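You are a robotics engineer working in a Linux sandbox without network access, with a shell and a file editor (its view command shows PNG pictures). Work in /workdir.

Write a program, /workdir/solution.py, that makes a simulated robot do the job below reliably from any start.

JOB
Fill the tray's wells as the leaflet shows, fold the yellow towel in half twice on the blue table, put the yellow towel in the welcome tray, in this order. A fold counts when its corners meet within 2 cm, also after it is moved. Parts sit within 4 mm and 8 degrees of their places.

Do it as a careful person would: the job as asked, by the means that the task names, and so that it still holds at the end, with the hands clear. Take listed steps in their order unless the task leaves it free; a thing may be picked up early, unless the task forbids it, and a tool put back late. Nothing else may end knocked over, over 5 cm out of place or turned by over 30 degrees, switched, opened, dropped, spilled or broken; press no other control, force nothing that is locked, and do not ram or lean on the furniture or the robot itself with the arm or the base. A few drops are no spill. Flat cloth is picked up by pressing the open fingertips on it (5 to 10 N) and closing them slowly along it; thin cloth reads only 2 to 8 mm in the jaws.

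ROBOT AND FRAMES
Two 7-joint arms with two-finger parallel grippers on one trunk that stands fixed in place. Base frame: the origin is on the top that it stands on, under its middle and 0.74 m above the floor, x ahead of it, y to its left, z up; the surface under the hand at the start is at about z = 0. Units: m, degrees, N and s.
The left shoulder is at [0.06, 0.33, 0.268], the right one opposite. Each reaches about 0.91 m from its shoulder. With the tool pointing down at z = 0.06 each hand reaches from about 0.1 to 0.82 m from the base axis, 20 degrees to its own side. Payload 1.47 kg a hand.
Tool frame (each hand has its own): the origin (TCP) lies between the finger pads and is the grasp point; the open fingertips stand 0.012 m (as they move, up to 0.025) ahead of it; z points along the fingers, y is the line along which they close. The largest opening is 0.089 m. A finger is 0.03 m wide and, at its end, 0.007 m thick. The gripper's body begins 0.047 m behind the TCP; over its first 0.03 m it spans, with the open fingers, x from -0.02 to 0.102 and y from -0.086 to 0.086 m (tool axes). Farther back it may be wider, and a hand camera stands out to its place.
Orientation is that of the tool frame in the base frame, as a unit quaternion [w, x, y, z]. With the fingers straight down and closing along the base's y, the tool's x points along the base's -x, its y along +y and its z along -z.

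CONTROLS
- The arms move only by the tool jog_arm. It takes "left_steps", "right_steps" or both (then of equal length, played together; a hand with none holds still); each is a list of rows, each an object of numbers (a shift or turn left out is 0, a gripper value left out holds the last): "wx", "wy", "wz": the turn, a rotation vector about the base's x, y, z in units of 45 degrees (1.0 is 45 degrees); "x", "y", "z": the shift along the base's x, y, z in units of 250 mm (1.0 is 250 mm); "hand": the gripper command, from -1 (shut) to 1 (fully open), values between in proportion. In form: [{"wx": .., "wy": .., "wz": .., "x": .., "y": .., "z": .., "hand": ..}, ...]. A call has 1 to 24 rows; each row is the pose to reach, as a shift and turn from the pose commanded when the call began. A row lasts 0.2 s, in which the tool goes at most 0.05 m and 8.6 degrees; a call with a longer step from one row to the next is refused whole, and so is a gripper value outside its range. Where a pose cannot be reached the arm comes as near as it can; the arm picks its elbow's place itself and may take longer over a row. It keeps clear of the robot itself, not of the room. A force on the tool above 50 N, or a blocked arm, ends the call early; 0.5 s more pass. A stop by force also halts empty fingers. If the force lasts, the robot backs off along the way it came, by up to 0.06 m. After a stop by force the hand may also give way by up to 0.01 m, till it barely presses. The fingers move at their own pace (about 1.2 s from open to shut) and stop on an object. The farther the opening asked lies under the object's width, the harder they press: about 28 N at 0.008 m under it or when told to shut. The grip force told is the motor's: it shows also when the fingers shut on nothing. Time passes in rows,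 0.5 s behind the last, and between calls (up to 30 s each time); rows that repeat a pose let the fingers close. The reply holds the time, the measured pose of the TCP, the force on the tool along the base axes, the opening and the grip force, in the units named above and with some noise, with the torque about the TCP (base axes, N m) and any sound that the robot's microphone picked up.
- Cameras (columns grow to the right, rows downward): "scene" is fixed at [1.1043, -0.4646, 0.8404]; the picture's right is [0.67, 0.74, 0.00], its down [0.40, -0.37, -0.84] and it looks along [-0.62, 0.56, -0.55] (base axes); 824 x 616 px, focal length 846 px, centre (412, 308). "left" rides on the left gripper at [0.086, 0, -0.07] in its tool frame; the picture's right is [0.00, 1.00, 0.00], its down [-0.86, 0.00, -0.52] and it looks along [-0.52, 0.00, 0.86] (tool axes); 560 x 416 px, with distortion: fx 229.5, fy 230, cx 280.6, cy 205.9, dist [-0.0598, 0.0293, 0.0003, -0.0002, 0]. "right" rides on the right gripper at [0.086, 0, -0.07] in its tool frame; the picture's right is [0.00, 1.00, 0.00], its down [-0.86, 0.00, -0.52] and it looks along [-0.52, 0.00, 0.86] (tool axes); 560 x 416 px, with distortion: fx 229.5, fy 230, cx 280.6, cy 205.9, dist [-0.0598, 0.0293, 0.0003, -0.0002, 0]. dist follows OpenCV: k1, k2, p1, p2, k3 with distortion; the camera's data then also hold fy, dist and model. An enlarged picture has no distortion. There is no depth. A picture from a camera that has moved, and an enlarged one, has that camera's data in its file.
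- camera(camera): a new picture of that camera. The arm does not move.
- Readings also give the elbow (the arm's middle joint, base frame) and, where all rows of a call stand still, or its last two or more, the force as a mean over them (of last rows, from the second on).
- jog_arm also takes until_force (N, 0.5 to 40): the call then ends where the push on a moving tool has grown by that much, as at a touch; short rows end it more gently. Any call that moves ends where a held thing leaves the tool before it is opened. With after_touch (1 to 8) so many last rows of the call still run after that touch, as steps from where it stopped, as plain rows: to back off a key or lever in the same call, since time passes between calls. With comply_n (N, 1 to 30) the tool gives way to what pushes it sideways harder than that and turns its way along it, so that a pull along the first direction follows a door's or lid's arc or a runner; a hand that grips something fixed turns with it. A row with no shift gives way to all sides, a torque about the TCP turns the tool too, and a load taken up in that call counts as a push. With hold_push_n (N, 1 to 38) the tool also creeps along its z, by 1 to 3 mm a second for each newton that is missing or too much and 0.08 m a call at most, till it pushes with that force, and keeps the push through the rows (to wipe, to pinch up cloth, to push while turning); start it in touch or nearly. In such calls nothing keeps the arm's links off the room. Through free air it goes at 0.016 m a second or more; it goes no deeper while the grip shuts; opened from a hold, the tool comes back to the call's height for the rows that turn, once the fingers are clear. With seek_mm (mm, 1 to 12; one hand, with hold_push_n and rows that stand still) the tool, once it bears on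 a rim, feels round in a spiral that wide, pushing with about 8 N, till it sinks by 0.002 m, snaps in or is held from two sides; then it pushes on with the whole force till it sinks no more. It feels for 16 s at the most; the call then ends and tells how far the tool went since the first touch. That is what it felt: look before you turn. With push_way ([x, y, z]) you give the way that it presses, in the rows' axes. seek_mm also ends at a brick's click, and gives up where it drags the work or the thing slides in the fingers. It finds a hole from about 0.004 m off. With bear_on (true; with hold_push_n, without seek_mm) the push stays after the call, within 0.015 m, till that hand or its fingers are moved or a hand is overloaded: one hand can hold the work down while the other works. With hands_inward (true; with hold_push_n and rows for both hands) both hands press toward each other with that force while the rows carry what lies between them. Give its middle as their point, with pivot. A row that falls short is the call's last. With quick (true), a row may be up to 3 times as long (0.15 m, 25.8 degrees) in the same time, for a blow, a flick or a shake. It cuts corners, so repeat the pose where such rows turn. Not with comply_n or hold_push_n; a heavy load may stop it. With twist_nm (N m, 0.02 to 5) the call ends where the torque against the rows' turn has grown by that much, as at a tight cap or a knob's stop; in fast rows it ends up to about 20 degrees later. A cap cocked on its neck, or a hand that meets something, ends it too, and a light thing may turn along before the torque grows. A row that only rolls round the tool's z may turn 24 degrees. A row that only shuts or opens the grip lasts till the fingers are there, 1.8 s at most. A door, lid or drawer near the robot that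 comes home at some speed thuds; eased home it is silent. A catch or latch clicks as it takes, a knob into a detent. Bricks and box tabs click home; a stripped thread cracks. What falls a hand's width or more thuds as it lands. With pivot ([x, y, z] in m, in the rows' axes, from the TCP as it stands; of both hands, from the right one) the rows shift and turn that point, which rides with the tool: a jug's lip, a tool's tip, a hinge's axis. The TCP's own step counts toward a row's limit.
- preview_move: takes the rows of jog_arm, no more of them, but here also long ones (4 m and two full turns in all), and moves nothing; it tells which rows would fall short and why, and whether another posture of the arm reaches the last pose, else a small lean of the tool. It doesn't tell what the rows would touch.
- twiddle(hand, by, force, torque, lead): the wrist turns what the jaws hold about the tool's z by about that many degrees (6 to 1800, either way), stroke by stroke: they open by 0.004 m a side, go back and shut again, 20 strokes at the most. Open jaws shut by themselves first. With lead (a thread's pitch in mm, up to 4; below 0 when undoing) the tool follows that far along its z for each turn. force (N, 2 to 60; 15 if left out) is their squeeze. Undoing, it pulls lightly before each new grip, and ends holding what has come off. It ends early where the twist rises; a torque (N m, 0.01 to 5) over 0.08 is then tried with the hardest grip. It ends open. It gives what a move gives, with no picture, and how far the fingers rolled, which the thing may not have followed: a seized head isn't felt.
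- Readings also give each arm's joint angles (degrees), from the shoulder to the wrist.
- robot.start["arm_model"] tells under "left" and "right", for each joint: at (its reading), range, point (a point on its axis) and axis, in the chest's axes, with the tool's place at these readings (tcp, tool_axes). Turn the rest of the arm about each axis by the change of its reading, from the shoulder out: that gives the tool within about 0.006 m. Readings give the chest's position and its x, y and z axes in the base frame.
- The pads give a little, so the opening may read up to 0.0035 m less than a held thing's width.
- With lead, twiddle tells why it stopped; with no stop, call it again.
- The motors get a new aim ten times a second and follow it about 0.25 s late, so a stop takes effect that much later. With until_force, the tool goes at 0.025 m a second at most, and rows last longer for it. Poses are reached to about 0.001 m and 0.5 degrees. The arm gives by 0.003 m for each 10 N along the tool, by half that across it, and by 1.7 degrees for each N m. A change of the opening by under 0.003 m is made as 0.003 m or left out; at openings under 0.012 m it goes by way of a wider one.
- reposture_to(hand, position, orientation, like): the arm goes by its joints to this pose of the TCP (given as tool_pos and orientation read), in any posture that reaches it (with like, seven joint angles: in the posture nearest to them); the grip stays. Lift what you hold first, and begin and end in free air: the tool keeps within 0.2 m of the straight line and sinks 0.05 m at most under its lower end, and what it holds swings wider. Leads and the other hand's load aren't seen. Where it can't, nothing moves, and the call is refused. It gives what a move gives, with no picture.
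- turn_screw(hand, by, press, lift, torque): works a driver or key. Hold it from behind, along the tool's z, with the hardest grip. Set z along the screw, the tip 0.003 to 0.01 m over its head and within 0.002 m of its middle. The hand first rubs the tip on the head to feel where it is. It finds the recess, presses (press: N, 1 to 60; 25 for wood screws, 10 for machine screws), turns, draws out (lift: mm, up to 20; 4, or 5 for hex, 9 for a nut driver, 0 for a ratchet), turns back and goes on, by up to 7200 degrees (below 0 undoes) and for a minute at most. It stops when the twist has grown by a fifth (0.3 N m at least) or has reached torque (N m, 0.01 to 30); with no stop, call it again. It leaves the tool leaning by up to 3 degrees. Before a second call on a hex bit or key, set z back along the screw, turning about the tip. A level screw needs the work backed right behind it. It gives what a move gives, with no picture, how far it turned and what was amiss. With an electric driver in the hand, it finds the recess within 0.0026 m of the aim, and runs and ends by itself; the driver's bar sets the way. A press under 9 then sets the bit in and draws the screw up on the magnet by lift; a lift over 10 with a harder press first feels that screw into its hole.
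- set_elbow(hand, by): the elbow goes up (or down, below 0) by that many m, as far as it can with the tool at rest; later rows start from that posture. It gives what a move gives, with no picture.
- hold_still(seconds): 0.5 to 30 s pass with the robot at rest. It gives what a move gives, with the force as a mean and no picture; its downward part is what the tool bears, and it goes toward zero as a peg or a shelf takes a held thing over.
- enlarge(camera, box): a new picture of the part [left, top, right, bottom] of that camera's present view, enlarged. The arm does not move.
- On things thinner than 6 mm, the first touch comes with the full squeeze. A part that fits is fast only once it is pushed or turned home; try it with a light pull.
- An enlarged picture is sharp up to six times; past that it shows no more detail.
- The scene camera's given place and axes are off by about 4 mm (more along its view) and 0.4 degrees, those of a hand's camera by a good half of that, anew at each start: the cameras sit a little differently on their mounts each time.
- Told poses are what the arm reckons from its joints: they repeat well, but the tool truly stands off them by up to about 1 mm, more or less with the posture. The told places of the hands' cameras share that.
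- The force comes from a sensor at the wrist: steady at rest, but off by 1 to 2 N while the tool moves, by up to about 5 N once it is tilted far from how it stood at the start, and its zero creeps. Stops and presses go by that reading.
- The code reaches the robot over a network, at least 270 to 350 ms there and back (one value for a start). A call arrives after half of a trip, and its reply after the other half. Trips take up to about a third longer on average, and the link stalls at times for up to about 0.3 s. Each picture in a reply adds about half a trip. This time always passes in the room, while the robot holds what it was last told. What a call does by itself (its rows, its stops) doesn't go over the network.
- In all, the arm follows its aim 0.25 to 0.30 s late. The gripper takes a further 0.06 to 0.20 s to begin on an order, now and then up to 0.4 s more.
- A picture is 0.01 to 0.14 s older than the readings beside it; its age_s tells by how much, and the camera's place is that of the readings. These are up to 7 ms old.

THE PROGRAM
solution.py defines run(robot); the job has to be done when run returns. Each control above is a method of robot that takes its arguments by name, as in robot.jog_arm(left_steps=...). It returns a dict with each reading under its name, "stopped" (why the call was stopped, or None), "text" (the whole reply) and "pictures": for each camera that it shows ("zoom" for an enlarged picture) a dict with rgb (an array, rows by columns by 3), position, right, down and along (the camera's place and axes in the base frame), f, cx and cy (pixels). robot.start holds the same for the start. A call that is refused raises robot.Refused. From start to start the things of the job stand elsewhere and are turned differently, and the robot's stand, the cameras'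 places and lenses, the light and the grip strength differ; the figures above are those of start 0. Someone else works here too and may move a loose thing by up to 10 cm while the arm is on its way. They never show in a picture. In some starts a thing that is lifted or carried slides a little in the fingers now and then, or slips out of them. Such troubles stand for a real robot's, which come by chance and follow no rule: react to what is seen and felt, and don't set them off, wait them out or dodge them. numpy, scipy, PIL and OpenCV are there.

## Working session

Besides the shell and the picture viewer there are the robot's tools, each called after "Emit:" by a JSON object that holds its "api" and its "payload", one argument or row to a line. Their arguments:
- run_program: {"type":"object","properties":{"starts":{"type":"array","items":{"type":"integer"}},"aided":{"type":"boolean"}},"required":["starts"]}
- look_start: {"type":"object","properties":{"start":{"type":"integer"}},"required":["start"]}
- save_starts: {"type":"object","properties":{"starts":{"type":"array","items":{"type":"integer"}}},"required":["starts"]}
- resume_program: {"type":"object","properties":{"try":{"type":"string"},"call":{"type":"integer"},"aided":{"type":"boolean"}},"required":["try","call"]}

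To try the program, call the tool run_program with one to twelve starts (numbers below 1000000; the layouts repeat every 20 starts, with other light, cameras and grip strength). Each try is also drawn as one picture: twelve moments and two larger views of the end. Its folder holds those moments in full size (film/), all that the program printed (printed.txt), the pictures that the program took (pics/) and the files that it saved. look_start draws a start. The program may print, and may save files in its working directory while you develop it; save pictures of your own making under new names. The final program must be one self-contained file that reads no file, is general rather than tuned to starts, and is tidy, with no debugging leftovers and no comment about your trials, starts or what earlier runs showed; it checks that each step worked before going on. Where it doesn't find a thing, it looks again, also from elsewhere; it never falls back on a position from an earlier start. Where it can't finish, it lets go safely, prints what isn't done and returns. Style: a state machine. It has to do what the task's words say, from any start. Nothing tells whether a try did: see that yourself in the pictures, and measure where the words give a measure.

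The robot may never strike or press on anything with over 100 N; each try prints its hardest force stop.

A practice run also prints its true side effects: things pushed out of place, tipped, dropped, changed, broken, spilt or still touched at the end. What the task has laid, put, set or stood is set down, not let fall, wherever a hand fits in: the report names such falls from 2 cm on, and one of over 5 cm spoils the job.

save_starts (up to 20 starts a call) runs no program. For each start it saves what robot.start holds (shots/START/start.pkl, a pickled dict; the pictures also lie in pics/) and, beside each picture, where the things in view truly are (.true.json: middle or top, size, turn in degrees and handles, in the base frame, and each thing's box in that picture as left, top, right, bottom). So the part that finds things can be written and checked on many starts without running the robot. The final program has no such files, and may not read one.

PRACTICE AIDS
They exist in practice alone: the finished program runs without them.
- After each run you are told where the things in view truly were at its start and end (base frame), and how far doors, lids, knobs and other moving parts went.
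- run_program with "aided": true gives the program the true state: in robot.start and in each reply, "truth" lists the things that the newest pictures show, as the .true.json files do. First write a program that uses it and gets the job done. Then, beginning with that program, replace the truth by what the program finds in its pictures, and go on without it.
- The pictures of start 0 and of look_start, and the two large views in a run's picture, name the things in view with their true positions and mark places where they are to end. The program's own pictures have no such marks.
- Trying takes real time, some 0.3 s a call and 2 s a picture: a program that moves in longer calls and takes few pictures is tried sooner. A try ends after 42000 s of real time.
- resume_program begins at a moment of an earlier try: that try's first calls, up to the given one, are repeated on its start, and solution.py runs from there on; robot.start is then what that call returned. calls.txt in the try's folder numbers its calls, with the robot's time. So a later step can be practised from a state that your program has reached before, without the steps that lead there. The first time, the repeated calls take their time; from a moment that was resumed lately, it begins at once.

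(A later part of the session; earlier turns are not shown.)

View /workdir/view/a.jpg

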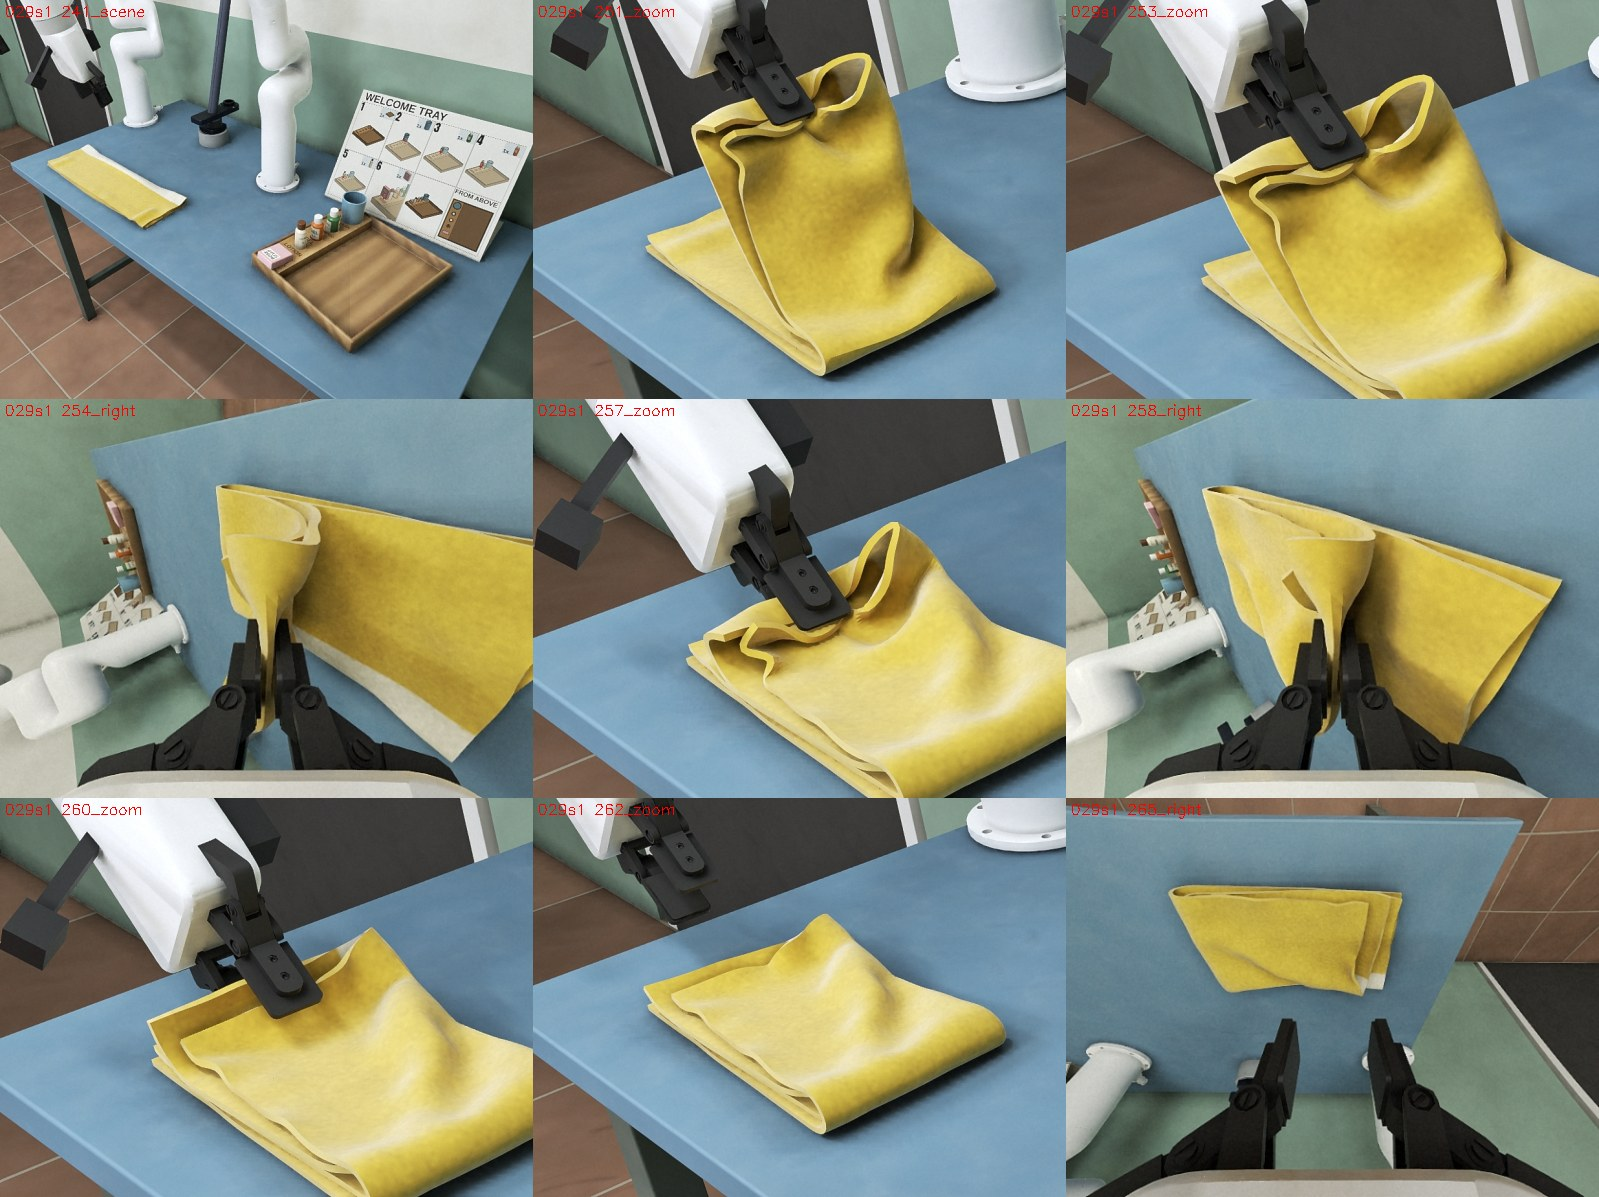

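```bash
cd /workdir/dev; ls; wc -l p*.py; cat p7_towel.py
```

```text
__pycache__
dat.py
dbg.py
go.py
kin.py
lg
lib0.py
lying.pkl
mm.py
mont.py
mounts.pkl
mounts2.pkl
p1_motion.py
p2_view.py
p3_things.py
p3b_fit.py
p3c_find.py
p4_plan.py
p5_outline.py
p6_parts.py
p7_towel.py
prevq.pkl
t1.py
t10.py
t11.py
t12.py
t13.py
t14.py
t15.py
t16.py
t17.py
t18.py
t19.py
t2.py
t20.py
t21.py
t22.py
t23.py
t24.py
t25.py
t26.py
t27.py
t28.py
t29.py
t3.py
t30.py
t4.py
t5.py
t6.py
t7.py
t8.py
t9.py
tl.py
variant.txt
x1.py
x10.py
x11.py
x12.py
x13.py
x14.py
x15.py
x16.py
x17.py
x2.py
x3.py
x4.py
x5.py
x6.py
x7.py
x8.py
x9.py
   444 p1_motion.py
   144 p2_view.py
    95 p3_things.py
   154 p3b_fit.py
   200 p3c_find.py
   136 p4_plan.py
   153 p5_outline.py
   502 p6_parts.py
   420 p7_towel.py
  2248 total
from p6_parts import *
TUNE = dict(stagger=0.011, landing=0.026)
#<
# ----------------------------------------------------------------------------
# Taking hold of cloth
# ----------------------------------------------------------------------------

HOLDS_CLOTH = 0.003          # the least opening that cloth leaves in the jaws
ONE_LAYER = 0.0082           # the most that a single layer leaves

# The inner fingertip stays on the anchor while the outer one comes `inward` and rolls the cloth up against it.
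# R: the tool's orientation; opening, closed: before and after; step: how much higher the inner fingertip stands
Pinch = namedtuple("Pinch", "anchor inward R opening closed step")


def pinch_pose(pinch, opening, height):
    """The tool's pose with the inner fingertip at this height over the anchor."""
    lean = min(np.degrees(np.arctan2(pinch.step, opening)), 20.0)
    R = turn(lean * np.cross(at(pinch.inward, 0.0), UP)) @ pinch.R
    inner = np.sign(R[:2, 1] @ pinch.inward)
    return Pose(at(pinch.anchor, height) - R @ [0.0, inner * opening / 2, tip_reach(opening)], R)


def pinch_path(pinch, then=()):
    hover = pinch_pose(pinch, pinch.opening, 0.08)
    return [hover] + polyline([hover, pinch_pose(pinch, pinch.opening, 0.005), pinch_pose(pinch, pinch.closed, 0.005), *then])


def forward_of(along):
    """The direction square to this one that points away from the robot."""
    return left_of(along) * -np.sign(along[1])


def corner_pinch(outline, tip, inward, pitch, opening=0.045):
    spot = outline.pinch_spot(tip, inward, opening)
    return Pinch(spot + opening / 2 * inward, inward, downward(heading(forward_of(inward)), pitch), opening, 0.005, 0.0)


class ClothHands:
    """Pinching cloth up from the table and laying it down again."""

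    def __init__(self, body):
        self.body = body

    def holding(self):
        return [hand for hand in HANDS if HOLDS_CLOTH <= self.body.opening(hand) < 0.028]

    def check(self, hands):
        for hand in hands:
            if hand not in self.holding():
                raise Setback(f"the {hand} hand has lost the towel")

    def work_fingers(self, pinches, openings, push):
        """Presses on the cloth and takes the jaws through these shares of their openings, the inner fingers at rest."""
        steps = {}
        for hand, pinch in pinches.items():
            poses = [pinch_pose(pinch, pinch.closed + share * (pinch.opening - pinch.closed), 0.0) for share in openings]
            steps[hand + "_steps"] = [{**row, "z": 0.7 * row["z"], "hand": self.body.grip_value(share * pinch.opening)}
                                      for row, share in zip(self.body.rows(hand, poses, here=poses[0]), openings)]
        stopped = self.body.call("jog_arm", hold_push_n=push, **steps)["stopped"]
        if stopped:
            raise Setback(stopped.split(";")[0])

    @staticmethod
    def stroke(pinches):
        return np.linspace(0.0, 1.0, 1 + round(max(pinch.opening for pinch in pinches.values()) / 0.012)).tolist()

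    def take(self, pinches):
        self.body.move({hand: pinch_pose(pinch, pinch.opening, 0.035) for hand, pinch in pinches.items()})
        for hand, pinch in pinches.items():
            self.body.move({hand: pinch_pose(pinch, pinch.opening, -0.006)}, step=0.005, until_force=5)
        self.work_fingers(pinches, [1.0, *self.stroke(pinches)[::-1], 0.0, 0.0], 8)

    def unroll(self, pinches):
        """Sets the held cloth down and undoes the pinches, so that no pleat stays."""
        for hand in pinches:
            self.body.move({hand: self.body.shifted(hand, -0.03 * UP)}, step=0.005, until_force=2)
        self.work_fingers(pinches, self.stroke(pinches), 3)

    def follow(self, stations):
        """Carries the cloth through these poses, both hands in step if there are two."""
        self.body.jog({hand: [station[hand] for station in stations] for hand in stations[0]}, step=0.04)
        self.check(stations[0])

    def rise(self, hands, shift):
        self.body.move({hand: self.body.shifted(hand, shift) for hand in hands})


# ----------------------------------------------------------------------------
# States: the towel
# ----------------------------------------------------------------------------

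# (x, z, pitch) of both hands: from hanging in front of the table, back over its edge and down
HANGING = (0.53, 0.34, 0.0)
HALF_LAID = [(0.53, 0.28, 0.0), (0.45, 0.23, 0.0), (0.36, 0.17, -6.0), (0.29, 0.13, -10.0)]
LAID = [(0.27, 0.12, -14.0), (0.215, 0.045, -20.0)]


class TowelStates:
    """The states that spread the towel, fold it twice and put it into the tray."""

    def __init__(self, body, scene):
        self.body, self.scene = body, scene
        self.cloth = ClothHands(body)
        self.outline = None
        self.choice = None       # the corners to take and the hands' pitches there
        self.areas = []          # how much of the table the towel covered after each spreading
        self.ends = None         # the front corners (left, right) of the folded towel
        self.folds = 0
        self.tries = Counter()

    @property
    def centre(self):
        """The y about which the towel is worked, clear of the tray."""
        corners = placed(self.scene.tray, [at(TRAY_HALF * signs, 0.0) for signs in itertools.product((-1, 1), repeat=2)])
        return float(np.clip(corners[:, 1].min() - 0.36, -0.06, 0.0))

    def abreast(self, half_span, x, z, pitch):
        return {hand: lookout(self.centre + SIDE[hand] * half_span, x, z, pitch=pitch) for hand in HANDS}

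    def go_both(self, plans, opening):
        self.body.side_by_side = True
        self.body.travel(plans, opening)

    def overview(self):
        self.go_both({hand: [pose] for hand, pose in self.abreast(0.17, 0.45, 0.33, -15.0).items()}, 0.045)
        self.outline = Outline([self.scene.look(hand) for hand in HANDS])
        return self.outline

    def close_up(self, hand, spot, level=0.004):
        return Outline([self.scene.look(hand)], around(spot), level)

    def view_towel(self):
        """Decides from the towel's outline how to go on with it."""
        self.folds = 0
        self.tries["view"] += 1
        if self.tries["view"] > 30:
            raise GiveUp("the towel could not be folded")
        outline = self.overview()
        if outline.area < 0.008:
            view = self.scene.look_from("left", PARKED["left"])
            self.outline = outline = Outline([view] if view else [])
            if outline.area < 0.008:
                raise GiveUp("the towel is not on the table")
        self.areas.append(outline.area)
        stuck = len(self.areas) > 3 and max(self.areas[-3:]) < max(self.areas[:-3]) + 0.005
        if stuck and len(self.areas) > 6:
            self.areas = []
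            return State.DRAW_OUT
        options = []
        for left, right, long_hem in hanging_pairs(outline)[:6]:
            along = unit(left.p - right.p)
            pitches = {hand: self.pitch_for(hand, tip.p, -SIDE[hand] * along) for hand, tip in zip(HANDS, (left, right))}
            if None not in pitches.values():
                options.append(({"left": left.p, "right": right.p}, pitches, long_hem))
                if len(options) > stuck or long_hem:
                    break
        if not options:
            return State.DRAW_OUT
        *self.choice, long_hem = options[-1]
        return State.FIRST_FOLD if long_hem else State.SPREAD

    def pitch_for(self, hand, tip, inward):
        for pitch in (0.0, -15.0, 15.0):
            pinch = corner_pinch(self.outline, tip, inward, pitch)
            if self.body.can_do(hand, pinch_path(pinch, [pinch_pose(pinch, 0.005, 0.1)])):
                return pitch
        return None

    def take_corners(self, tips, pitches, inwards, one_layer):
        """Pinches the towel at these tips. Returns the pinches, or None if it does not lie as it did."""
        body = self.body
        pinches = {hand: corner_pinch(self.outline, tips[hand], inwards[hand], pitches[hand]) for hand in tips}
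        self.go_both({hand: pinch_path(pinch) for hand, pinch in pinches.items()}, 0.045)
        todo, openings = list(tips), dict.fromkeys(tips, 0.045)
        for _ in range(3):
            for hand in todo:
                near = self.close_up(hand, tips[hand])
                corner = near.corner_near(tips[hand], 0.03)
                if not near.real.any() or np.linalg.norm(near.points[near.real] - tips[hand], axis=1).min() > 0.02:
                    return None
                pinches[hand] = corner_pinch(near, corner.p if corner else tips[hand], inwards[hand], pitches[hand], openings[hand])
            self.cloth.take({hand: pinches[hand] for hand in todo})
            doubled = [hand for hand in todo if one_layer and body.opening(hand) > ONE_LAYER and openings[hand] > 0.035]
            todo = [hand for hand in todo if hand not in self.cloth.holding() or hand in doubled]
            if not todo:
                return pinches
            for hand in todo:
                openings[hand] += -0.008 if hand in doubled else 0.007
                if hand in doubled:
                    self.cloth.unroll({hand: pinches[hand]})
                body.grip([hand], openings[hand])
            body.move({hand: pinch_path(pinches[hand])[0] for hand in todo})
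        raise Setback("the towel's corner could not be pinched")

    def hang_out(self, one_layer):
        """Takes the chosen corners and hangs the towel out taut. Returns the pinches and half the hands' span."""
        body = self.body
        tips, pitches = self.choice
        along = unit(tips["left"] - tips["right"])
        pinches = self.take_corners(tips, pitches, {hand: -SIDE[hand] * along for hand in HANDS}, one_layer)
        if pinches is None:
            raise Setback("the towel has been moved")
        half = max(0.1, apart(body.pose("left"), body.pose("right")) / 2 - 0.005)
        self.cloth.follow([{hand: body.shifted(hand, 0.07 * UP) for hand in HANDS},
                           self.abreast(half, 0.45, 0.3, 0.0), self.abreast(half, *HANGING)])
        body.move(self.abreast(0.3, *HANGING), until_force=2)
        half = apart(body.pose("left"), body.pose("right")) / 2 - 0.002
        self.cloth.check(HANDS)
        return pinches, half

    def lay_back(self, half, stations):
        self.cloth.follow([self.abreast(min(half, 0.23) if x < 0.3 else half, x, z, pitch) for x, z, pitch in stations])
        self.body.grip(HANDS, 0.05)
        self.cloth.rise(HANDS, [-0.01, 0.0, 0.08])
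        return State.VIEW_TOWEL

    def spread_towel(self):
        _, half = self.hang_out(one_layer=False)
        return self.lay_back(half, HALF_LAID[:-1] + LAID)

    def draw_towel_out(self):
        """Lifts the towel by one tip, so that it falls open, and draws it out along the table."""
        outline = self.outline
        tips = [corner.p for corner in sorted(outline.corners, key=lambda corner: -corner.quality)]
        tips += [outline.points[(outline.points @ way).argmax()] for way in direction(np.arange(0.0, 360.0, 45.0)).T]
        self.tries["draw"] += 1
        self.body.side_by_side = False
        for tip in np.roll(tips, 1 - self.tries["draw"], 0):
            hand = "left" if tip[1] > outline.middle[1] else "right"
            inward = unit(outline.middle - tip + [0.0, 1e-6])
            self.scene.park(OTHER[hand])
            pitch = self.pitch_for(hand, tip, inward)
            if pitch is not None:
                if self.take_corners({hand: tip}, {hand: pitch}, {hand: inward}, one_layer=True) is None:
                    break
                self.trail(hand)
                break
        return State.VIEW_TOWEL

    def trail(self, hand):
        """Lifts what one hand holds high over the table's middle and lays it down toward that hand's side."""
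        here = self.body.pose(hand)
        stations = [(-0.14, 0.36), (-0.14, 0.46), (-0.08, 0.34), (0.06, 0.2), (0.25, 0.06)]
        path = [Pose(at(here.p, max(here.p[2], 0.2)), here.R)]
        path += [lookout(self.centre + SIDE[hand] * y, 0.36, z, pitch=0.0) for y, z in stations]
        self.cloth.follow([{hand: pose} for pose in path])
        self.body.grip([hand], 0.05)
        self.cloth.rise([hand], 0.1 * UP)

    def make_first_fold(self):
        """Lays the hanging towel's lower half on the table and the held hem on the lower one."""
        pinches, half = self.hang_out(one_layer=True)
        self.cloth.follow([self.abreast(half, *station) for station in HALF_LAID + [(0.35, 0.115, 10.0)]])
        lower = {}
        for hand in HANDS:
            expected = np.array([0.45, self.centre + SIDE[hand] * TOWEL_LENGTH / 2])
            lower[hand] = self.close_up(hand, expected, 0.003).corner_near(expected, 0.07)
        if None in lower.values() or min(corner.quality for corner in lower.values()) < 0.2:
            return self.lay_back(half, LAID)
        chord = lower["left"].p - lower["right"].p
        along, middle = unit(chord), (lower["left"].p + lower["right"].p) / 2
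        if abs(np.linalg.norm(chord) - TOWEL_LENGTH) > 0.03 or abs(along[0]) > 0.1:
            return self.lay_back(half, LAID)

        ahead = forward_of(along)
        R = downward(heading(ahead))
        middle = middle + TUNE["stagger"] * along
        self.cloth.follow([{hand: Pose(at(middle - back * ahead + SIDE[hand] * half * along, z), R) for hand in HANDS}
                           for back, z in ((0.08, 0.1), (0.04, 0.07), (0.018, 0.042))])
        self.cloth.unroll({hand: Pinch(middle, -SIDE[hand] * along, R, 0.055, 0.005, 0.0) for hand in HANDS})
        self.cloth.rise(HANDS, 0.08 * UP)
        self.ends = {hand: corner.p for hand, corner in lower.items()}
        self.folds = 1
        return State.CHECK_STRIP

    def check_strip(self):
        for hand in HANDS:
            corner = self.close_up(hand, self.ends[hand], 0.006).corner_near(self.ends[hand], 0.04)
            if corner:
                self.ends[hand] = corner.p
        _, _, length, width, fill = rectangle_of(self.overview())
        print(f"strip: {length:.3f} by {width:.3f}, fill {fill:.2f}")
        if abs(length - TOWEL_LENGTH) > 0.04 or abs(width - TOWEL_WIDTH / 2) > 0.025 or fill < 0.85:
            return State.VIEW_TOWEL
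        return State.SECOND_FOLD

    def make_second_fold(self):
        """Scoops one end of the strip up and turns it over on to the other end."""
        body = self.body
        body.side_by_side = False
        for hand in HANDS:
            self.scene.park(OTHER[hand])
            pinch, path = self.second_fold_plan(hand)
            if body.can_do(hand, pinch_path(pinch, path)):
                break
        else:
            raise Setback("neither hand reaches along the strip")
        body.travel({hand: pinch_path(pinch, path)}, pinch.opening)
        start = self.ends[OTHER[hand]]
        corner = self.close_up(hand, start, 0.006).corner_near(start, 0.012)
        if corner is None:
            raise Setback("the towel has been moved")
        self.cloth.take({hand: pinch})
        self.cloth.check([hand])
        self.cloth.follow([{hand: pose} for pose in path])
        body.grip([hand], 0.04)
        self.cloth.rise([hand], at(0.07 * pinch.inward, 0.04))
        self.folds = 2
        return State.CHECK_PACKET

    def second_fold_plan(self, hand):
        start, end = self.ends[OTHER[hand]], self.ends[hand]
        length, along = np.linalg.norm(end - start), unit(end - start)
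        ahead = forward_of(along)
        start, R = start - 0.055 * ahead, downward(heading(ahead))
        stations = [(0.07, 0.08, 10), (0.13, 0.16, 25), (0.52 * length, 0.215, 40), (0.72 * length, 0.18, 48),
                    (length - TUNE["landing"] - 0.035, 0.11, 48), (length - TUNE["landing"], 0.045, 48)]
        path = [Pose(at(start + way * along, z), turn(lean * np.cross(UP, at(along, 0.0))) @ R) for way, z, lean in stations]
        return Pinch(start + 0.056 * along, along, R, 0.06, 0.011, 0.004), path

    def check_packet(self):
        body = self.body
        hand = "left"
        self.scene.park("right")
        middle = self.ends["left"] - 0.12 * unit(self.ends["left"] - self.ends["right"])
        body.travel({hand: [lookout(middle[1] + 0.05, middle[0] - 0.02, 0.2)]}, 0.075)
        self.outline = Outline([self.scene.look(hand)], around(middle, 0.44), 0.012)
        _, _, length, width, fill = rectangle_of(self.outline)
        print(f"packet: {length:.3f} by {width:.3f}, fill {fill:.2f}")
        return State.STOW

    def stow_plans(self, pinch, reach):
        """Ways to lay the packet into the tray, as the poses from over the tray on."""
        tray, options = self.scene.tray, []
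        bed = placed(tray, [BED_MIDDLE, 0.0, 0.0])[:2]
        for way in (tray.R[:2, 1], -tray.R[:2, 1]):
            R = turn([0.0, 0.0, heading(way) - heading(-pinch.inward)]) @ pinch.R
            def pose(along, height):
                return pinch_pose(pinch._replace(anchor=bed + along * way, inward=-way, R=R), pinch.closed, height)
            path = [pose(-0.11, reach + 0.15), pose(-0.11, reach + 0.02), pose(-0.07, reach - 0.02), pose(0.0, 0.6 * reach),
                    pose(reach - 0.122, 0.035)]
            laid = pinch._replace(anchor=bed + (reach - 0.122) * way, inward=-way, R=R)
            room = min(hand_room(tool, 0.03, self.scene.pillars(None, False)) for tool in path)
            options.append((room, laid, path))
        return [option[1:] for option in sorted(options, key=lambda option: -option[0])]

    def stow_packet(self):
        """Scoops the packet's open end up, carries it hanging and lays it into the tray."""
        body, hand = self.body, "left"
        middle, along, length, _, _ = rectangle_of(self.outline)
        end = middle + length / 2 * along
        for facing in (forward_of(along), -forward_of(along)):
            pinch = Pinch(end - 0.069 * along, -along, downward(heading(facing)), 0.075, 0.02, 0.011)
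            lift = [pinch_pose(pinch._replace(anchor=pinch.anchor - back * along), 0.02, z)
                    for back, z in ((0.03, 0.09), (0.12, 0.19), (0.17, 0.26), (0.17, 0.34))]
            plans = [(laid, path) for laid, path in self.stow_plans(pinch, length - 0.069)
                     if body.can_do(hand, [path[0]] + polyline(path))]
            if plans and body.can_do(hand, pinch_path(pinch, lift)):
                break
        else:
            raise GiveUp("the left hand cannot lay the towel into the tray")
        body.travel({hand: pinch_path(pinch, lift)}, pinch.opening)
        self.scene.look(hand)
        self.cloth.take({hand: pinch})
        self.cloth.check([hand])
        self.cloth.follow([{hand: pose} for pose in lift])
        self.scene.look(hand)
        laid, path = plans[0]
        body.travel({hand: [path[0]] + polyline(path)})
        self.scene.look(hand)
        self.cloth.follow([{hand: pose} for pose in path[1:]])
        self.scene.look(hand)
        self.cloth.unroll({hand: laid})
        self.cloth.rise([hand], 0.14 * UP)
        return State.CHECK_STOWED

    def check_stowed(self):
        self.scene.look_from("left", PARKED["left"])
        return State.DONE

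    def recover(self):
        """After a setback: what is still held of the towel is laid on the table, and the hands rise."""
        body = self.body
        body.call("hold_still", seconds=0.5)
        holding = self.cloth.holding()
        high = [hand for hand in holding if body.pose(hand).p[2] > 0.08]
        if len(high) == 2:
            return self.lay_back(apart(body.pose("left"), body.pose("right")) / 2 - 0.005, HALF_LAID[2:-1] + LAID)
        low = [hand for hand in HANDS if hand not in high and body.pose(hand).p[2] < 0.12]
        if low:
            body.grip(low, 0.05)
            self.cloth.rise(low, 0.08 * UP)
        for hand in high:
            body.side_by_side = False
            self.scene.park(OTHER[hand])
            self.trail(hand)
        return State.VIEW_TOWEL


# ----------------------------------------------------------------------------
# The state machine
# ----------------------------------------------------------------------------

class Job:
    def __init__(self, robot, start):
        self.body = Body(robot)
        self.scene = Scene(self.body, start)
        self.parts = PartStates(self.body, self.scene)
        self.towel = TowelStates(self.body, self.scene)
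        self.stage = self.parts

    def step(self, state):
        if state is not State.RECOVER:
            self.stage = self.parts if hasattr(self.parts, state.value) else self.towel
        try:
            return getattr(self.stage, state.value)()
        except Setback as setback:
            print(f"{state.name}: {setback}")
            return State.RECOVER
```

```bash
cd /workdir/dev; cat p1_motion.py; cat go.py; cat x17.py; cat x16.py
```

```text
import copy
import enum
import itertools
from collections import Counter, namedtuple

import cv2
import numpy as np
from scipy import ndimage
from scipy.optimize import least_squares
from scipy.spatial import ConvexHull
from scipy.spatial.transform import Rotation

# ----------------------------------------------------------------------------
# Geometry
# ----------------------------------------------------------------------------

HANDS = ("left", "right")
OTHER = {"left": "right", "right": "left"}
SIDE = {"left": 1.0, "right": -1.0}
SHOULDER = {"left": np.array([0.06, 0.33]), "right": np.array([0.06, -0.33])}
FULL_OPENING = 0.089
ELBOW_MIN_X = -0.03          # farther back, the elbow would meet the wall
UP = np.array([0.0, 0.0, 1.0])

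Pose = namedtuple("Pose", "p R")


class Setback(Exception):
    """A step did not work; the state machine looks again and retries."""


class OutOfReach(Setback):
    """An arm cannot make a move."""


def wrap(angle, period=360.0):
    return (angle + period / 2) % period - period / 2


def heading(v):
    return float(np.degrees(np.arctan2(v[1], v[0])))


def direction(angle):
    return np.array([np.cos(np.radians(angle)), np.sin(np.radians(angle))])


def unit(v):
    return np.asarray(v, float) / max(np.linalg.norm(v), 1e-12)


def at(xy, z):
    return np.array([xy[0], xy[1], z], float)


def turn(vector):
    """Rotation matrix of a rotation vector in degrees."""
    return Rotation.from_rotvec(vector, degrees=True).as_matrix()


def turn_between(R0, R1):
    """Rotation vector (degrees) that takes orientation R0 to R1."""
    return Rotation.from_matrix(R1 @ R0.T).as_rotvec(degrees=True)


def orientation_of(quaternion):
    w, x, y, z = quaternion
    return Rotation.from_quat([x, y, z, w]).as_matrix()


def downward(yaw, pitch=0.0, roll=0.0):
    """Fingers down, the camera side (tool x) toward yaw; pitch swings the tips to that side."""
    c, s = direction(yaw)
    level = np.array([[c, s, 0.0], [s, -c, 0.0], [0.0, 0.0, -1.0]])
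    return level @ turn([0.0, pitch, 0.0]) @ turn([roll, 0.0, 0.0])


def compose(a, b):
    return Pose(a.p + a.R @ b.p, a.R @ b.R)


def inverse(a):
    return Pose(-a.R.T @ a.p, a.R.T)


def placed(pose, points):
    return pose.p + np.asarray(points) @ pose.R.T


def standing(p, yaw):
    return Pose(np.asarray(p, float), turn([0.0, 0.0, yaw]))


def raised(pose, by):
    return Pose(pose.p + by * UP, pose.R)


def azimuth(hand, p):
    return heading(np.asarray(p)[:2] - SHOULDER[hand])


def tip_reach(opening):
    """How far the fingertips stand ahead of the TCP at this opening."""
    sine = -0.151 + opening / 0.11
    return 0.025 - 0.055 * (0.9885 - np.sqrt(1 - sine ** 2))


def rows_between(a, b, step, swing=7.5):
    angle = np.linalg.norm(turn_between(a.R, b.R))
    return max(1, int(np.ceil(max(np.linalg.norm(b.p - a.p) / step, angle / swing))))


def line(a, b, step=0.04, rows=None):
    """Poses along the straight way from a to b, without a."""
    rows = rows or rows_between(a, b, step)
    spin = turn_between(a.R, b.R)
    return [Pose(a.p + (b.p - a.p) * k / rows, turn(spin * k / rows) @ a.R) for k in range(1, rows + 1)]


def polyline(poses, step=0.04):
    return [pose for a, b in zip(poses, poses[1:]) for pose in line(a, b, step)]


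def arc(hand, a, b, wide=False):
    """A way from a to b round the shoulder that never winds the wrist past its stop.

    It keeps back from the table's front, unless it is to go wide round the arm's base.
    """
    def polar(pose):
        lean = Rotation.align_vectors([pose.R[:, 2]], [-UP])[0]
        angle = azimuth(hand, pose.p)
        wrist = wrap(heading(lean.inv().apply(pose.R[:, 0])) - angle)
        radius = np.linalg.norm(pose.p[:2] - SHOULDER[hand])
        return np.array([angle, radius, pose.p[2], wrist, *lean.as_rotvec(degrees=True)])

    first, last = polar(a), polar(b)
    swing = abs(last[0] - first[0])

    def pose_at(u):
        c = first + (last - first) * u
        radius = c[1] + max(0.0, (0.42 if wide else 0.33) - c[1]) * min(1.0, 4 * u, 4 * (1 - u)) * (swing > 25.0 or wide)
        if not wide:
            radius = min(radius, (max(a.p[0], b.p[0], 0.39) - SHOULDER[hand][0]) / max(direction(c[0])[0], 0.1))
        return Pose(at(SHOULDER[hand] + radius * direction(c[0]), c[2]), turn(c[4:]) @ downward(c[0] + c[3]))

    fine = [pose_at(u) for u in np.linspace(0, 1, 41)]
    effort = [max(np.linalg.norm(n.p - m.p) / 0.045, np.linalg.norm(turn_between(m.R, n.R)) / 7.5, 1e-6)
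              for m, n in zip(fine, fine[1:])]
    total = np.concatenate([[0.0], np.cumsum(effort)])
    marks = np.linspace(0, total[-1], int(np.ceil(total[-1])) + 1)[1:]
    return [pose_at(u) for u in np.interp(marks, total, np.linspace(0, 1, 41))]


def staging(hand, pose):
    """A free pose on the way to or from this one, where the arm can change its posture."""
    angle = azimuth(hand, pose.p)
    free = SIDE[hand] * np.clip(SIDE[hand] * angle, -25.0, 45.0)
    return Pose(at(SHOULDER[hand] + 0.44 * direction(free), max(pose.p[2], 0.26)), turn([0.0, 0.0, free - angle]) @ pose.R)


def way_in(hand, path):
    free = staging(hand, path[0])
    return [free] + arc(hand, free, path[0]) + path[1:]


# ----------------------------------------------------------------------------
# Arms
# ----------------------------------------------------------------------------

# Balls (x, y, z, radius; tool frame) that cover the gripper's body, its camera and the wrist.
HAND_BALLS = np.array([[0.0, 0.0, -0.085, 0.04], [0.0, 0.0, -0.14, 0.047], [0.0, 0.0, -0.2, 0.048],
                       [0.0, 0.0, -0.255, 0.052], [0.078, 0.0, -0.072, 0.026], [-0.038, 0.0, -0.11, 0.028],
                       [0.0, 0.052, -0.062, 0.024], [0.0, -0.052, -0.062, 0.024]])


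def pillar_gaps(points, pillars):
    """Distances of points from upright cylinders (x, y, radius, top) that stand on the table."""
    across = np.linalg.norm(points[..., None, :2] - pillars[:, :2], axis=-1) - pillars[:, 2]
    above = points[..., None, 2] - pillars[:, 3]
    return np.where(above > 0, np.hypot(np.maximum(across, 0.0), above), across).min(-1)


def furniture_gaps(points):
    """Distances of points from the table, the wall, the arms' bases, the camera post and the leaflet."""
    x, y, z = np.moveaxis(points, -1, 0)
    feet = np.array([[0.02, 0.0, 0.043, 0.1], [*SHOULDER["left"], 0.052, 0.32], [*SHOULDER["right"], 0.052, 0.32],
                     [*SHOULDER["left"], 0.066, 0.012], [*SHOULDER["right"], 0.066, 0.012]])
    post = np.hypot(x - 0.018 + 0.16 * z, y) - 0.017
    leaflet = np.maximum(0.834 * (x - 0.047) + 0.551 * z, 0.39 - y)
    return np.min([z, x + 0.17, pillar_gaps(points, feet), post, leaflet], 0)


class ArmModel:
    """Foresees an arm's joints along a path, for many postures at once."""

    def __init__(self, hand, model, chest):
        self.hand = hand
        self.zero = np.array(model["at"])
        self.limits = np.array(model["range"])
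        self.points = np.array(model["point"]) + chest
        self.axes = np.array([unit(axis) for axis in model["axis"]])
        self.tcp = np.array(model["tcp"]) + chest
        self.tool = Rotation.from_matrix(np.array(model["tool_axes"]).T).as_matrix()
        self.cross = np.array([np.cross(np.eye(3), axis) for axis in self.axes])
        self.neighbour = None    # the balls that cover the other arm

    def forward(self, q):
        """Joint points, joint axes, TCP and tool orientation for postures q (n by 7)."""
        angles = np.radians(q - self.zero)[:, :, None, None]
        spins = np.eye(3) + np.sin(angles) * self.cross + (1 - np.cos(angles)) * (self.cross @ self.cross)
        R, shift = np.tile(np.eye(3), (len(q), 1, 1)), np.zeros((len(q), 3))
        points, axes = [], []
        for j in range(7):
            points.append(R @ self.points[j] + shift)
            axes.append(R @ self.axes[j])
            R = R @ spins[:, j]
            shift = points[-1] - R @ self.points[j]
        return np.stack(points, 1), np.stack(axes, 1), R @ self.tcp + shift, R @ self.tool

    def solve(self, q, pose, rounds=2, keep_first=False):
        """Least joint motion from q toward the pose, as the arm itself moves; also the miss."""
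        q = q.copy()
        for done in range(rounds + 1):
            points, axes, tcp, R = self.forward(q)
            error = np.hstack([pose.p - tcp, Rotation.from_matrix(pose.R @ R.transpose(0, 2, 1)).as_rotvec()])
            if done == rounds:
                return q, np.linalg.norm(error * [1, 1, 1, 0.1, 0.1, 0.1], axis=1)
            Jt = np.concatenate([np.cross(axes, tcp[:, None] - points), axes], 2)
            if keep_first:
                Jt[:, 0] = 0.0
            gram = Jt.transpose(0, 2, 1) @ Jt + 1e-6 * np.eye(6)
            step = np.degrees(Jt @ np.linalg.solve(gram, error[..., None]))[..., 0]
            q += step / np.maximum(1.0, np.abs(step).max(1, keepdims=True) / 25.0)

    def balls(self, q):
        """Centres and radii of balls that cover the hand, the forearm and the upper arm, and the elbow."""
        points, axes, tcp, R = self.forward(q)
        shoulder, elbow, wrist = points[:, None, 1], points[:, None, 3], points[:, None, 5]
        centres = [tcp[:, None] + HAND_BALLS[:, :3] @ R.transpose(0, 2, 1),
                   wrist + SIDE[self.hand] * np.arange(0.0, 0.31, 0.06)[:, None] * axes[:, None, 4],
                   elbow + np.linspace(0.0, 0.8, 5)[:, None] * (shoulder - elbow),
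                   shoulder + np.array([[-0.05], [0.05]]) * axes[:, None, 1]]
        return np.hstack(centres), np.concatenate([HAND_BALLS[:, 3], [0.058] * 6, [0.07] * 7]), points

    def margin(self, q):
        """Room (m) left to the furniture, the other arm and the joint stops; below 0 there is none."""
        centres, radii, points = self.balls(q)
        elbow, lower = points[:, 3], slice(0, len(HAND_BALLS) + 6)
        room = 2 * (furniture_gaps(centres[:, lower]) - radii[lower]).min(1) - 0.012
        others, other_radii = self.neighbour
        apart = (np.linalg.norm(centres[:, :, None] - others, axis=3) - radii[:, None] - other_radii).min((1, 2))
        wall = np.minimum(elbow[:, 0] - ELBOW_MIN_X, points[:, 2, 0] - ELBOW_MIN_X + 0.04)
        post = np.hypot(elbow[:, 0] - 0.02 + 0.16 * elbow[:, 2], elbow[:, 1]) - 0.085
        stops = np.minimum(q - self.limits[:, 0], self.limits[:, 1] - q).min(1)
        stretch = q[:, 3] - 32.0
        height = elbow[:, 2] - np.where(elbow[:, 1] > 0.4, 0.38, 0.28)
        return np.min([room, apart - 0.005, wall, post, height, (stops - 1.5) * 0.004, stretch * 0.002], 0)

    def postures(self, pose):
        """Elbow-up postures that reach the pose, with the elbow swung to various sides."""
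        sign = -SIDE[self.hand]
        toward = azimuth(self.hand, pose.p - 0.25 * pose.R[:, 2])
        swings = np.arange(-105.0, 106.0, 15.0)
        q = np.zeros((len(swings), 7))
        q[:] = [0.0, -15.0, 0.0, 115.0, 0.0, 70.0, -sign * wrap(heading(pose.R[:, 1]) + 90.0 - toward)]
        q[:, 0], q[:, 2] = sign * (toward + swings), -sign * swings * 0.8
        q, miss = self.solve(q, pose, rounds=14, keep_first=True)
        q[:, 6] = wrap(q[:, 6])
        return q[(miss < 0.001) & (self.margin(q) > 0) & (np.abs(q[:, 4]) < 120) & (q[:, 5] > 5)]

    def trace(self, q, path):
        """The postures at the end of a jogged path and the least margin on the way."""
        margin = np.full(len(q), 1.0)
        for pose in path:
            q, miss = self.solve(q, pose)
            margin = np.minimum(margin, np.where(miss < 0.004, self.margin(q), -1.0))
        return q, margin

    def good_postures(self, path, near):
        """The postures at path[0] from which the rest can be jogged, the safest first."""
        q = self.postures(path[0])
        if not len(q):
            return q
        margin = np.minimum(self.margin(q), self.trace(q, path[1:])[1])
        merit = np.minimum(margin, 0.04) - 5e-5 * np.abs(q - near).sum(1) - 1e-4 * np.abs(q[:, 4])
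        return q[[k for k in np.argsort(-merit) if margin[k] > 0]]

    def joint_route(self, q0, q1):
        """Postures to pass on a joint move from q0 to q1 that stays high and off the wall, or None."""
        allowed = min(0.0, self.margin(q0[None])[0]) - 0.004
        sign = -SIDE[self.hand]
        toward = np.mean([azimuth(self.hand, p) for p in self.forward(np.array([q0, q1]))[2]])
        stretched = np.array([sign * toward, 12.0, 0.0, 95.0, 0.0, 73.0, (q0[6] + q1[6]) / 2])
        for stops in ([q0, q1], [q0, stretched, q1]):
            route = []
            for a, b in zip(stops, stops[1:]):
                q = np.linspace(a, b, 17)
                tcp = self.forward(q)[2]
                if self.margin(q).min() < allowed or tcp[:, 2].min() < 0.19:
                    break
                wide = np.linalg.norm(tcp - np.linspace(tcp[0], tcp[-1], 17), axis=1).max() > 0.15
                route += [q[8], b] if wide or tcp[:, 2].min() < tcp[[0, -1], 2].min() - 0.03 else [b]
            else:
                return np.array(route)
        return None


class Body:
    """The robot's controls, in base-frame poses and openings."""

    def __init__(self, robot):
        self.robot = robot
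        self.state = robot.start
        chest = np.array(robot.start["chest position"])
        self.arms = {hand: ArmModel(hand, robot.start["arm_model"][hand], chest) for hand in HANDS}
        self.side_by_side = False    # while the hands move together, only the other arm's shoulder is in the way

    def arm(self, hand, alone=False):
        """The hand's arm model, with the other arm where it is now, or with only its shoulder."""
        centres, radii, _ = self.arms[OTHER[hand]].balls(self.joints(OTHER[hand])[None])
        some = slice(-2, None) if alone or self.side_by_side else slice(None)
        self.arms[hand].neighbour = centres[0, some], radii[some]
        return self.arms[hand]

    def call(self, control, **arguments):
        try:
            reply = getattr(self.robot, control)(**arguments)
        except self.robot.Refused as refusal:
            raise Setback(f"{control} was refused: {refusal}") from None
        if "left_tool_pos" in reply:
            self.state = reply
        return reply

    def pose(self, hand):
        return Pose(np.array(self.state[hand + "_tool_pos"]), orientation_of(self.state[hand + "_orientation"]))

    def joints(self, hand):
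        return np.array(self.state[hand + "_joint angles"])

    def opening(self, hand):
        return self.state[hand + "_opening"]

    def grip_force(self, hand):
        return self.state[hand + "_grasp_force"]

    def force(self, hand):
        return np.array(self.state[hand + "_ft_force"])

    def rows(self, hand, path, opening=None, here=None):
        here, rows = here or self.pose(hand), []
        for pose in path:
            values = np.concatenate([(pose.p - here.p) / 0.25, turn_between(here.R, pose.R) / 45.0])
            rows.append(dict(zip(("x", "y", "z", "wx", "wy", "wz"), values.tolist())))
            if opening is not None:
                rows[-1]["hand"] = self.grip_value(opening)
        return rows

    @staticmethod
    def grip_value(opening):
        return float(np.clip(2 * opening / FULL_OPENING - 1, -1, 1))

    def jog(self, paths, opening=None, step=0.048, **options):
        """Plays the hands' paths together, in rows no longer than `step`. True if an until_force touch ended them."""
        fine = {hand: [self.pose(hand)] for hand in paths}
        for k in range(max(map(len, paths.values()))):
            aims = {hand: path[min(k, len(path) - 1)] for hand, path in paths.items()}
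            rows = max(rows_between(fine[hand][-1], pose, step, 8.0) for hand, pose in aims.items())
            for hand, pose in aims.items():
                fine[hand] += line(fine[hand][-1], pose, rows=rows)
        for first in range(1, max(map(len, fine.values())), 24):
            parts = {hand: path[first:first + 24] for hand, path in fine.items()}
            steps = {hand + "_steps": self.rows(hand, part, opening, fine[hand][first - 1]) for hand, part in parts.items()}
            stopped = self.call("jog_arm", **steps, **options)["stopped"]
            if stopped and "until_force" in options and "as was asked" in stopped:
                return True
            if stopped:
                raise Setback(stopped.split(";")[0])
            for hand, part in parts.items():
                if np.linalg.norm(self.pose(hand).p - part[-1].p) > 0.012:
                    raise OutOfReach(f"the {hand} hand fell short of its aim")
        return False

    def move(self, targets, opening=None, step=0.04, **options):
        """Straight moves of one or both hands that end together."""
        return self.jog({hand: [pose] for hand, pose in targets.items()}, opening, step, **options)

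    def shifted(self, hand, shift):
        here = self.pose(hand)
        return Pose(here.p + shift, here.R)

    def grip(self, hands, opening):
        self.call("jog_arm", **{hand + "_steps": [{"hand": self.grip_value(opening)}] for hand in hands})

    def can_do(self, hand, path):
        """Whether the arm can come in to path[0] and jog the rest in one posture, once the other is out of the way."""
        return len(self.arm(hand, alone=True).good_postures(way_in(hand, path), self.joints(hand))) > 0

    def can_jog(self, hand, path, ask=True):
        """Whether the arm can jog this path from its present posture."""
        arm, q = self.arm(hand), self.joints(hand)[None]
        if arm.trace(q, path)[1][0] < min(0.0, arm.margin(q)[0] - 0.003):
            return False
        if not ask or self.side_by_side:
            return True
        some = [path[k] for k in np.unique(np.linspace(0, len(path) - 1, 24).round().astype(int))]
        reply = self.call("preview_move", **{hand + "_steps": self.rows(hand, some)})
        return "fall short" not in reply["text"]

    def route(self, hand, plan):
        """A path to plan[0] that leaves the arm fit for the rest of the plan; it may change its posture first."""
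        for wide in (False, True):
            path = arc(hand, self.pose(hand), plan[0], wide)
            if self.can_jog(hand, path + plan):
                return path
        way = way_in(hand, plan)
        goals = self.arm(hand).good_postures(way, self.joints(hand))
        for goal in goals[:3]:
            self.reposture(hand, goal)
            if self.can_jog(hand, way):
                return way[:len(way) - len(plan) + 1]
        raise OutOfReach(f"the {hand} arm has no safe way there")

    def travel(self, plans, opening=None):
        """Takes each hand through free air to plan[0], in a posture fit for the rest of its plan."""
        self.jog({hand: self.route(hand, plan) for hand, plan in plans.items()}, opening)

    def reposture(self, hand, goal):
        """Goes by the joints to this posture, from a free place."""
        here = self.pose(hand)
        free = staging(hand, here)
        if np.linalg.norm(here.p - free.p) > 0.1 or here.p[2] < 0.2:
            outward = arc(hand, here, free)
            self.jog({hand: outward[:max([1] + [n for n in range(1, len(outward) + 1)
                                                if self.can_jog(hand, outward[:n], ask=False)])]})
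        arm = self.arm(hand)
        route = arm.joint_route(self.joints(hand), goal)
        if route is None:
            return
        _, _, tcps, turns = arm.forward(route)
        for q, p, R in zip(route, tcps, turns):
            x, y, z, w = Rotation.from_matrix(R).as_quat().tolist()
            reply = self.call("reposture_to", hand=hand, position=p.tolist(), orientation=[w, x, y, z], like=q.tolist())
            if reply["stopped"]:
                raise Setback(reply["stopped"].split(";")[0])
"""dev driver"""
import os,pickle,traceback,time
from p7_towel import *
import p7_towel
from dbg import Spy
def start_no(): return int(os.getcwd().split('start')[-1].split('/')[0])
def cstr(s):
    t=s.thing('towel'); C=np.array(t['own_corners'])*1000
    return ' '.join('%d,%d,%d'%tuple(c) for c in C)+' o%.2f'%t['lies_open']
def drive(s,job,state,stop=(),limit=200,quiet=(State.CHOOSE,)):
    trail=[]; rec=0
    try:
        for _ in range(limit):
            if state is State.DONE or state in stop: break
            n0=s.n; s.log('#',state.name,s.n); nxt=job.step(state)
            c=job.parts.carry
            if job.stage is job.parts:
                if state not in quiet: trail.append(state.name[:3].lower()+(':'+c.part.name[:3]+c.hand[0] if state is State.TAKE else ''))
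            else:
                if trail: print(' '.join(trail)); trail=[]
                if state in(State.VIEW_TOWEL,State.CHECK_STRIP,State.CHECK_PACKET,State.CHECK_STOWED):
                    try: print(f"{n0}-{s.n} {state.name[:11]} {cstr(s)} > {nxt.name[:6]}")
                    except StopIteration: print(n0,state.name,'>',nxt.name)
            rec=rec+1 if nxt is State.RECOVER and state is State.RECOVER else 0
            if rec>3: break
            state=nxt
    except GiveUp as e: print('GIVEUP',e)
    except Exception: print(traceback.format_exc()[-900:])
    if trail: print(' '.join(trail))
    print('end',state.name,'call',s.n,'t',round(s.last['t']),'real',round(time.time()-s.t0))
def resumed(robot):
    s=Spy(robot); n=start_no()
    st=pickle.load(open(f'/workdir/starts/{n}.pkl','rb')); job=Job(s,st)
    s.camera(camera='scene'); t=s.thing('oak'); job.scene.tray=standing(at(t['centre'],0),t['yaw']); job.scene.seated=list(PARTS); job.stage=job.towel
    return s,job
def fresh(robot):
    os.makedirs('/workdir/starts',exist_ok=True); pickle.dump(dict(robot.start),open(f'/workdir/starts/{start_no()}.pkl','wb'))
    s=Spy(robot); return s,Job(s,robot.start)
from go import *
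def run(robot):
    s,job=resumed(robot); drive(s,job,State.VIEW_TOWEL,limit=24)
from go import *
def run(robot):
    s,job=fresh(robot); drive(s,job,State.SURVEY,stop=(State.VIEW_TOWEL,))
```

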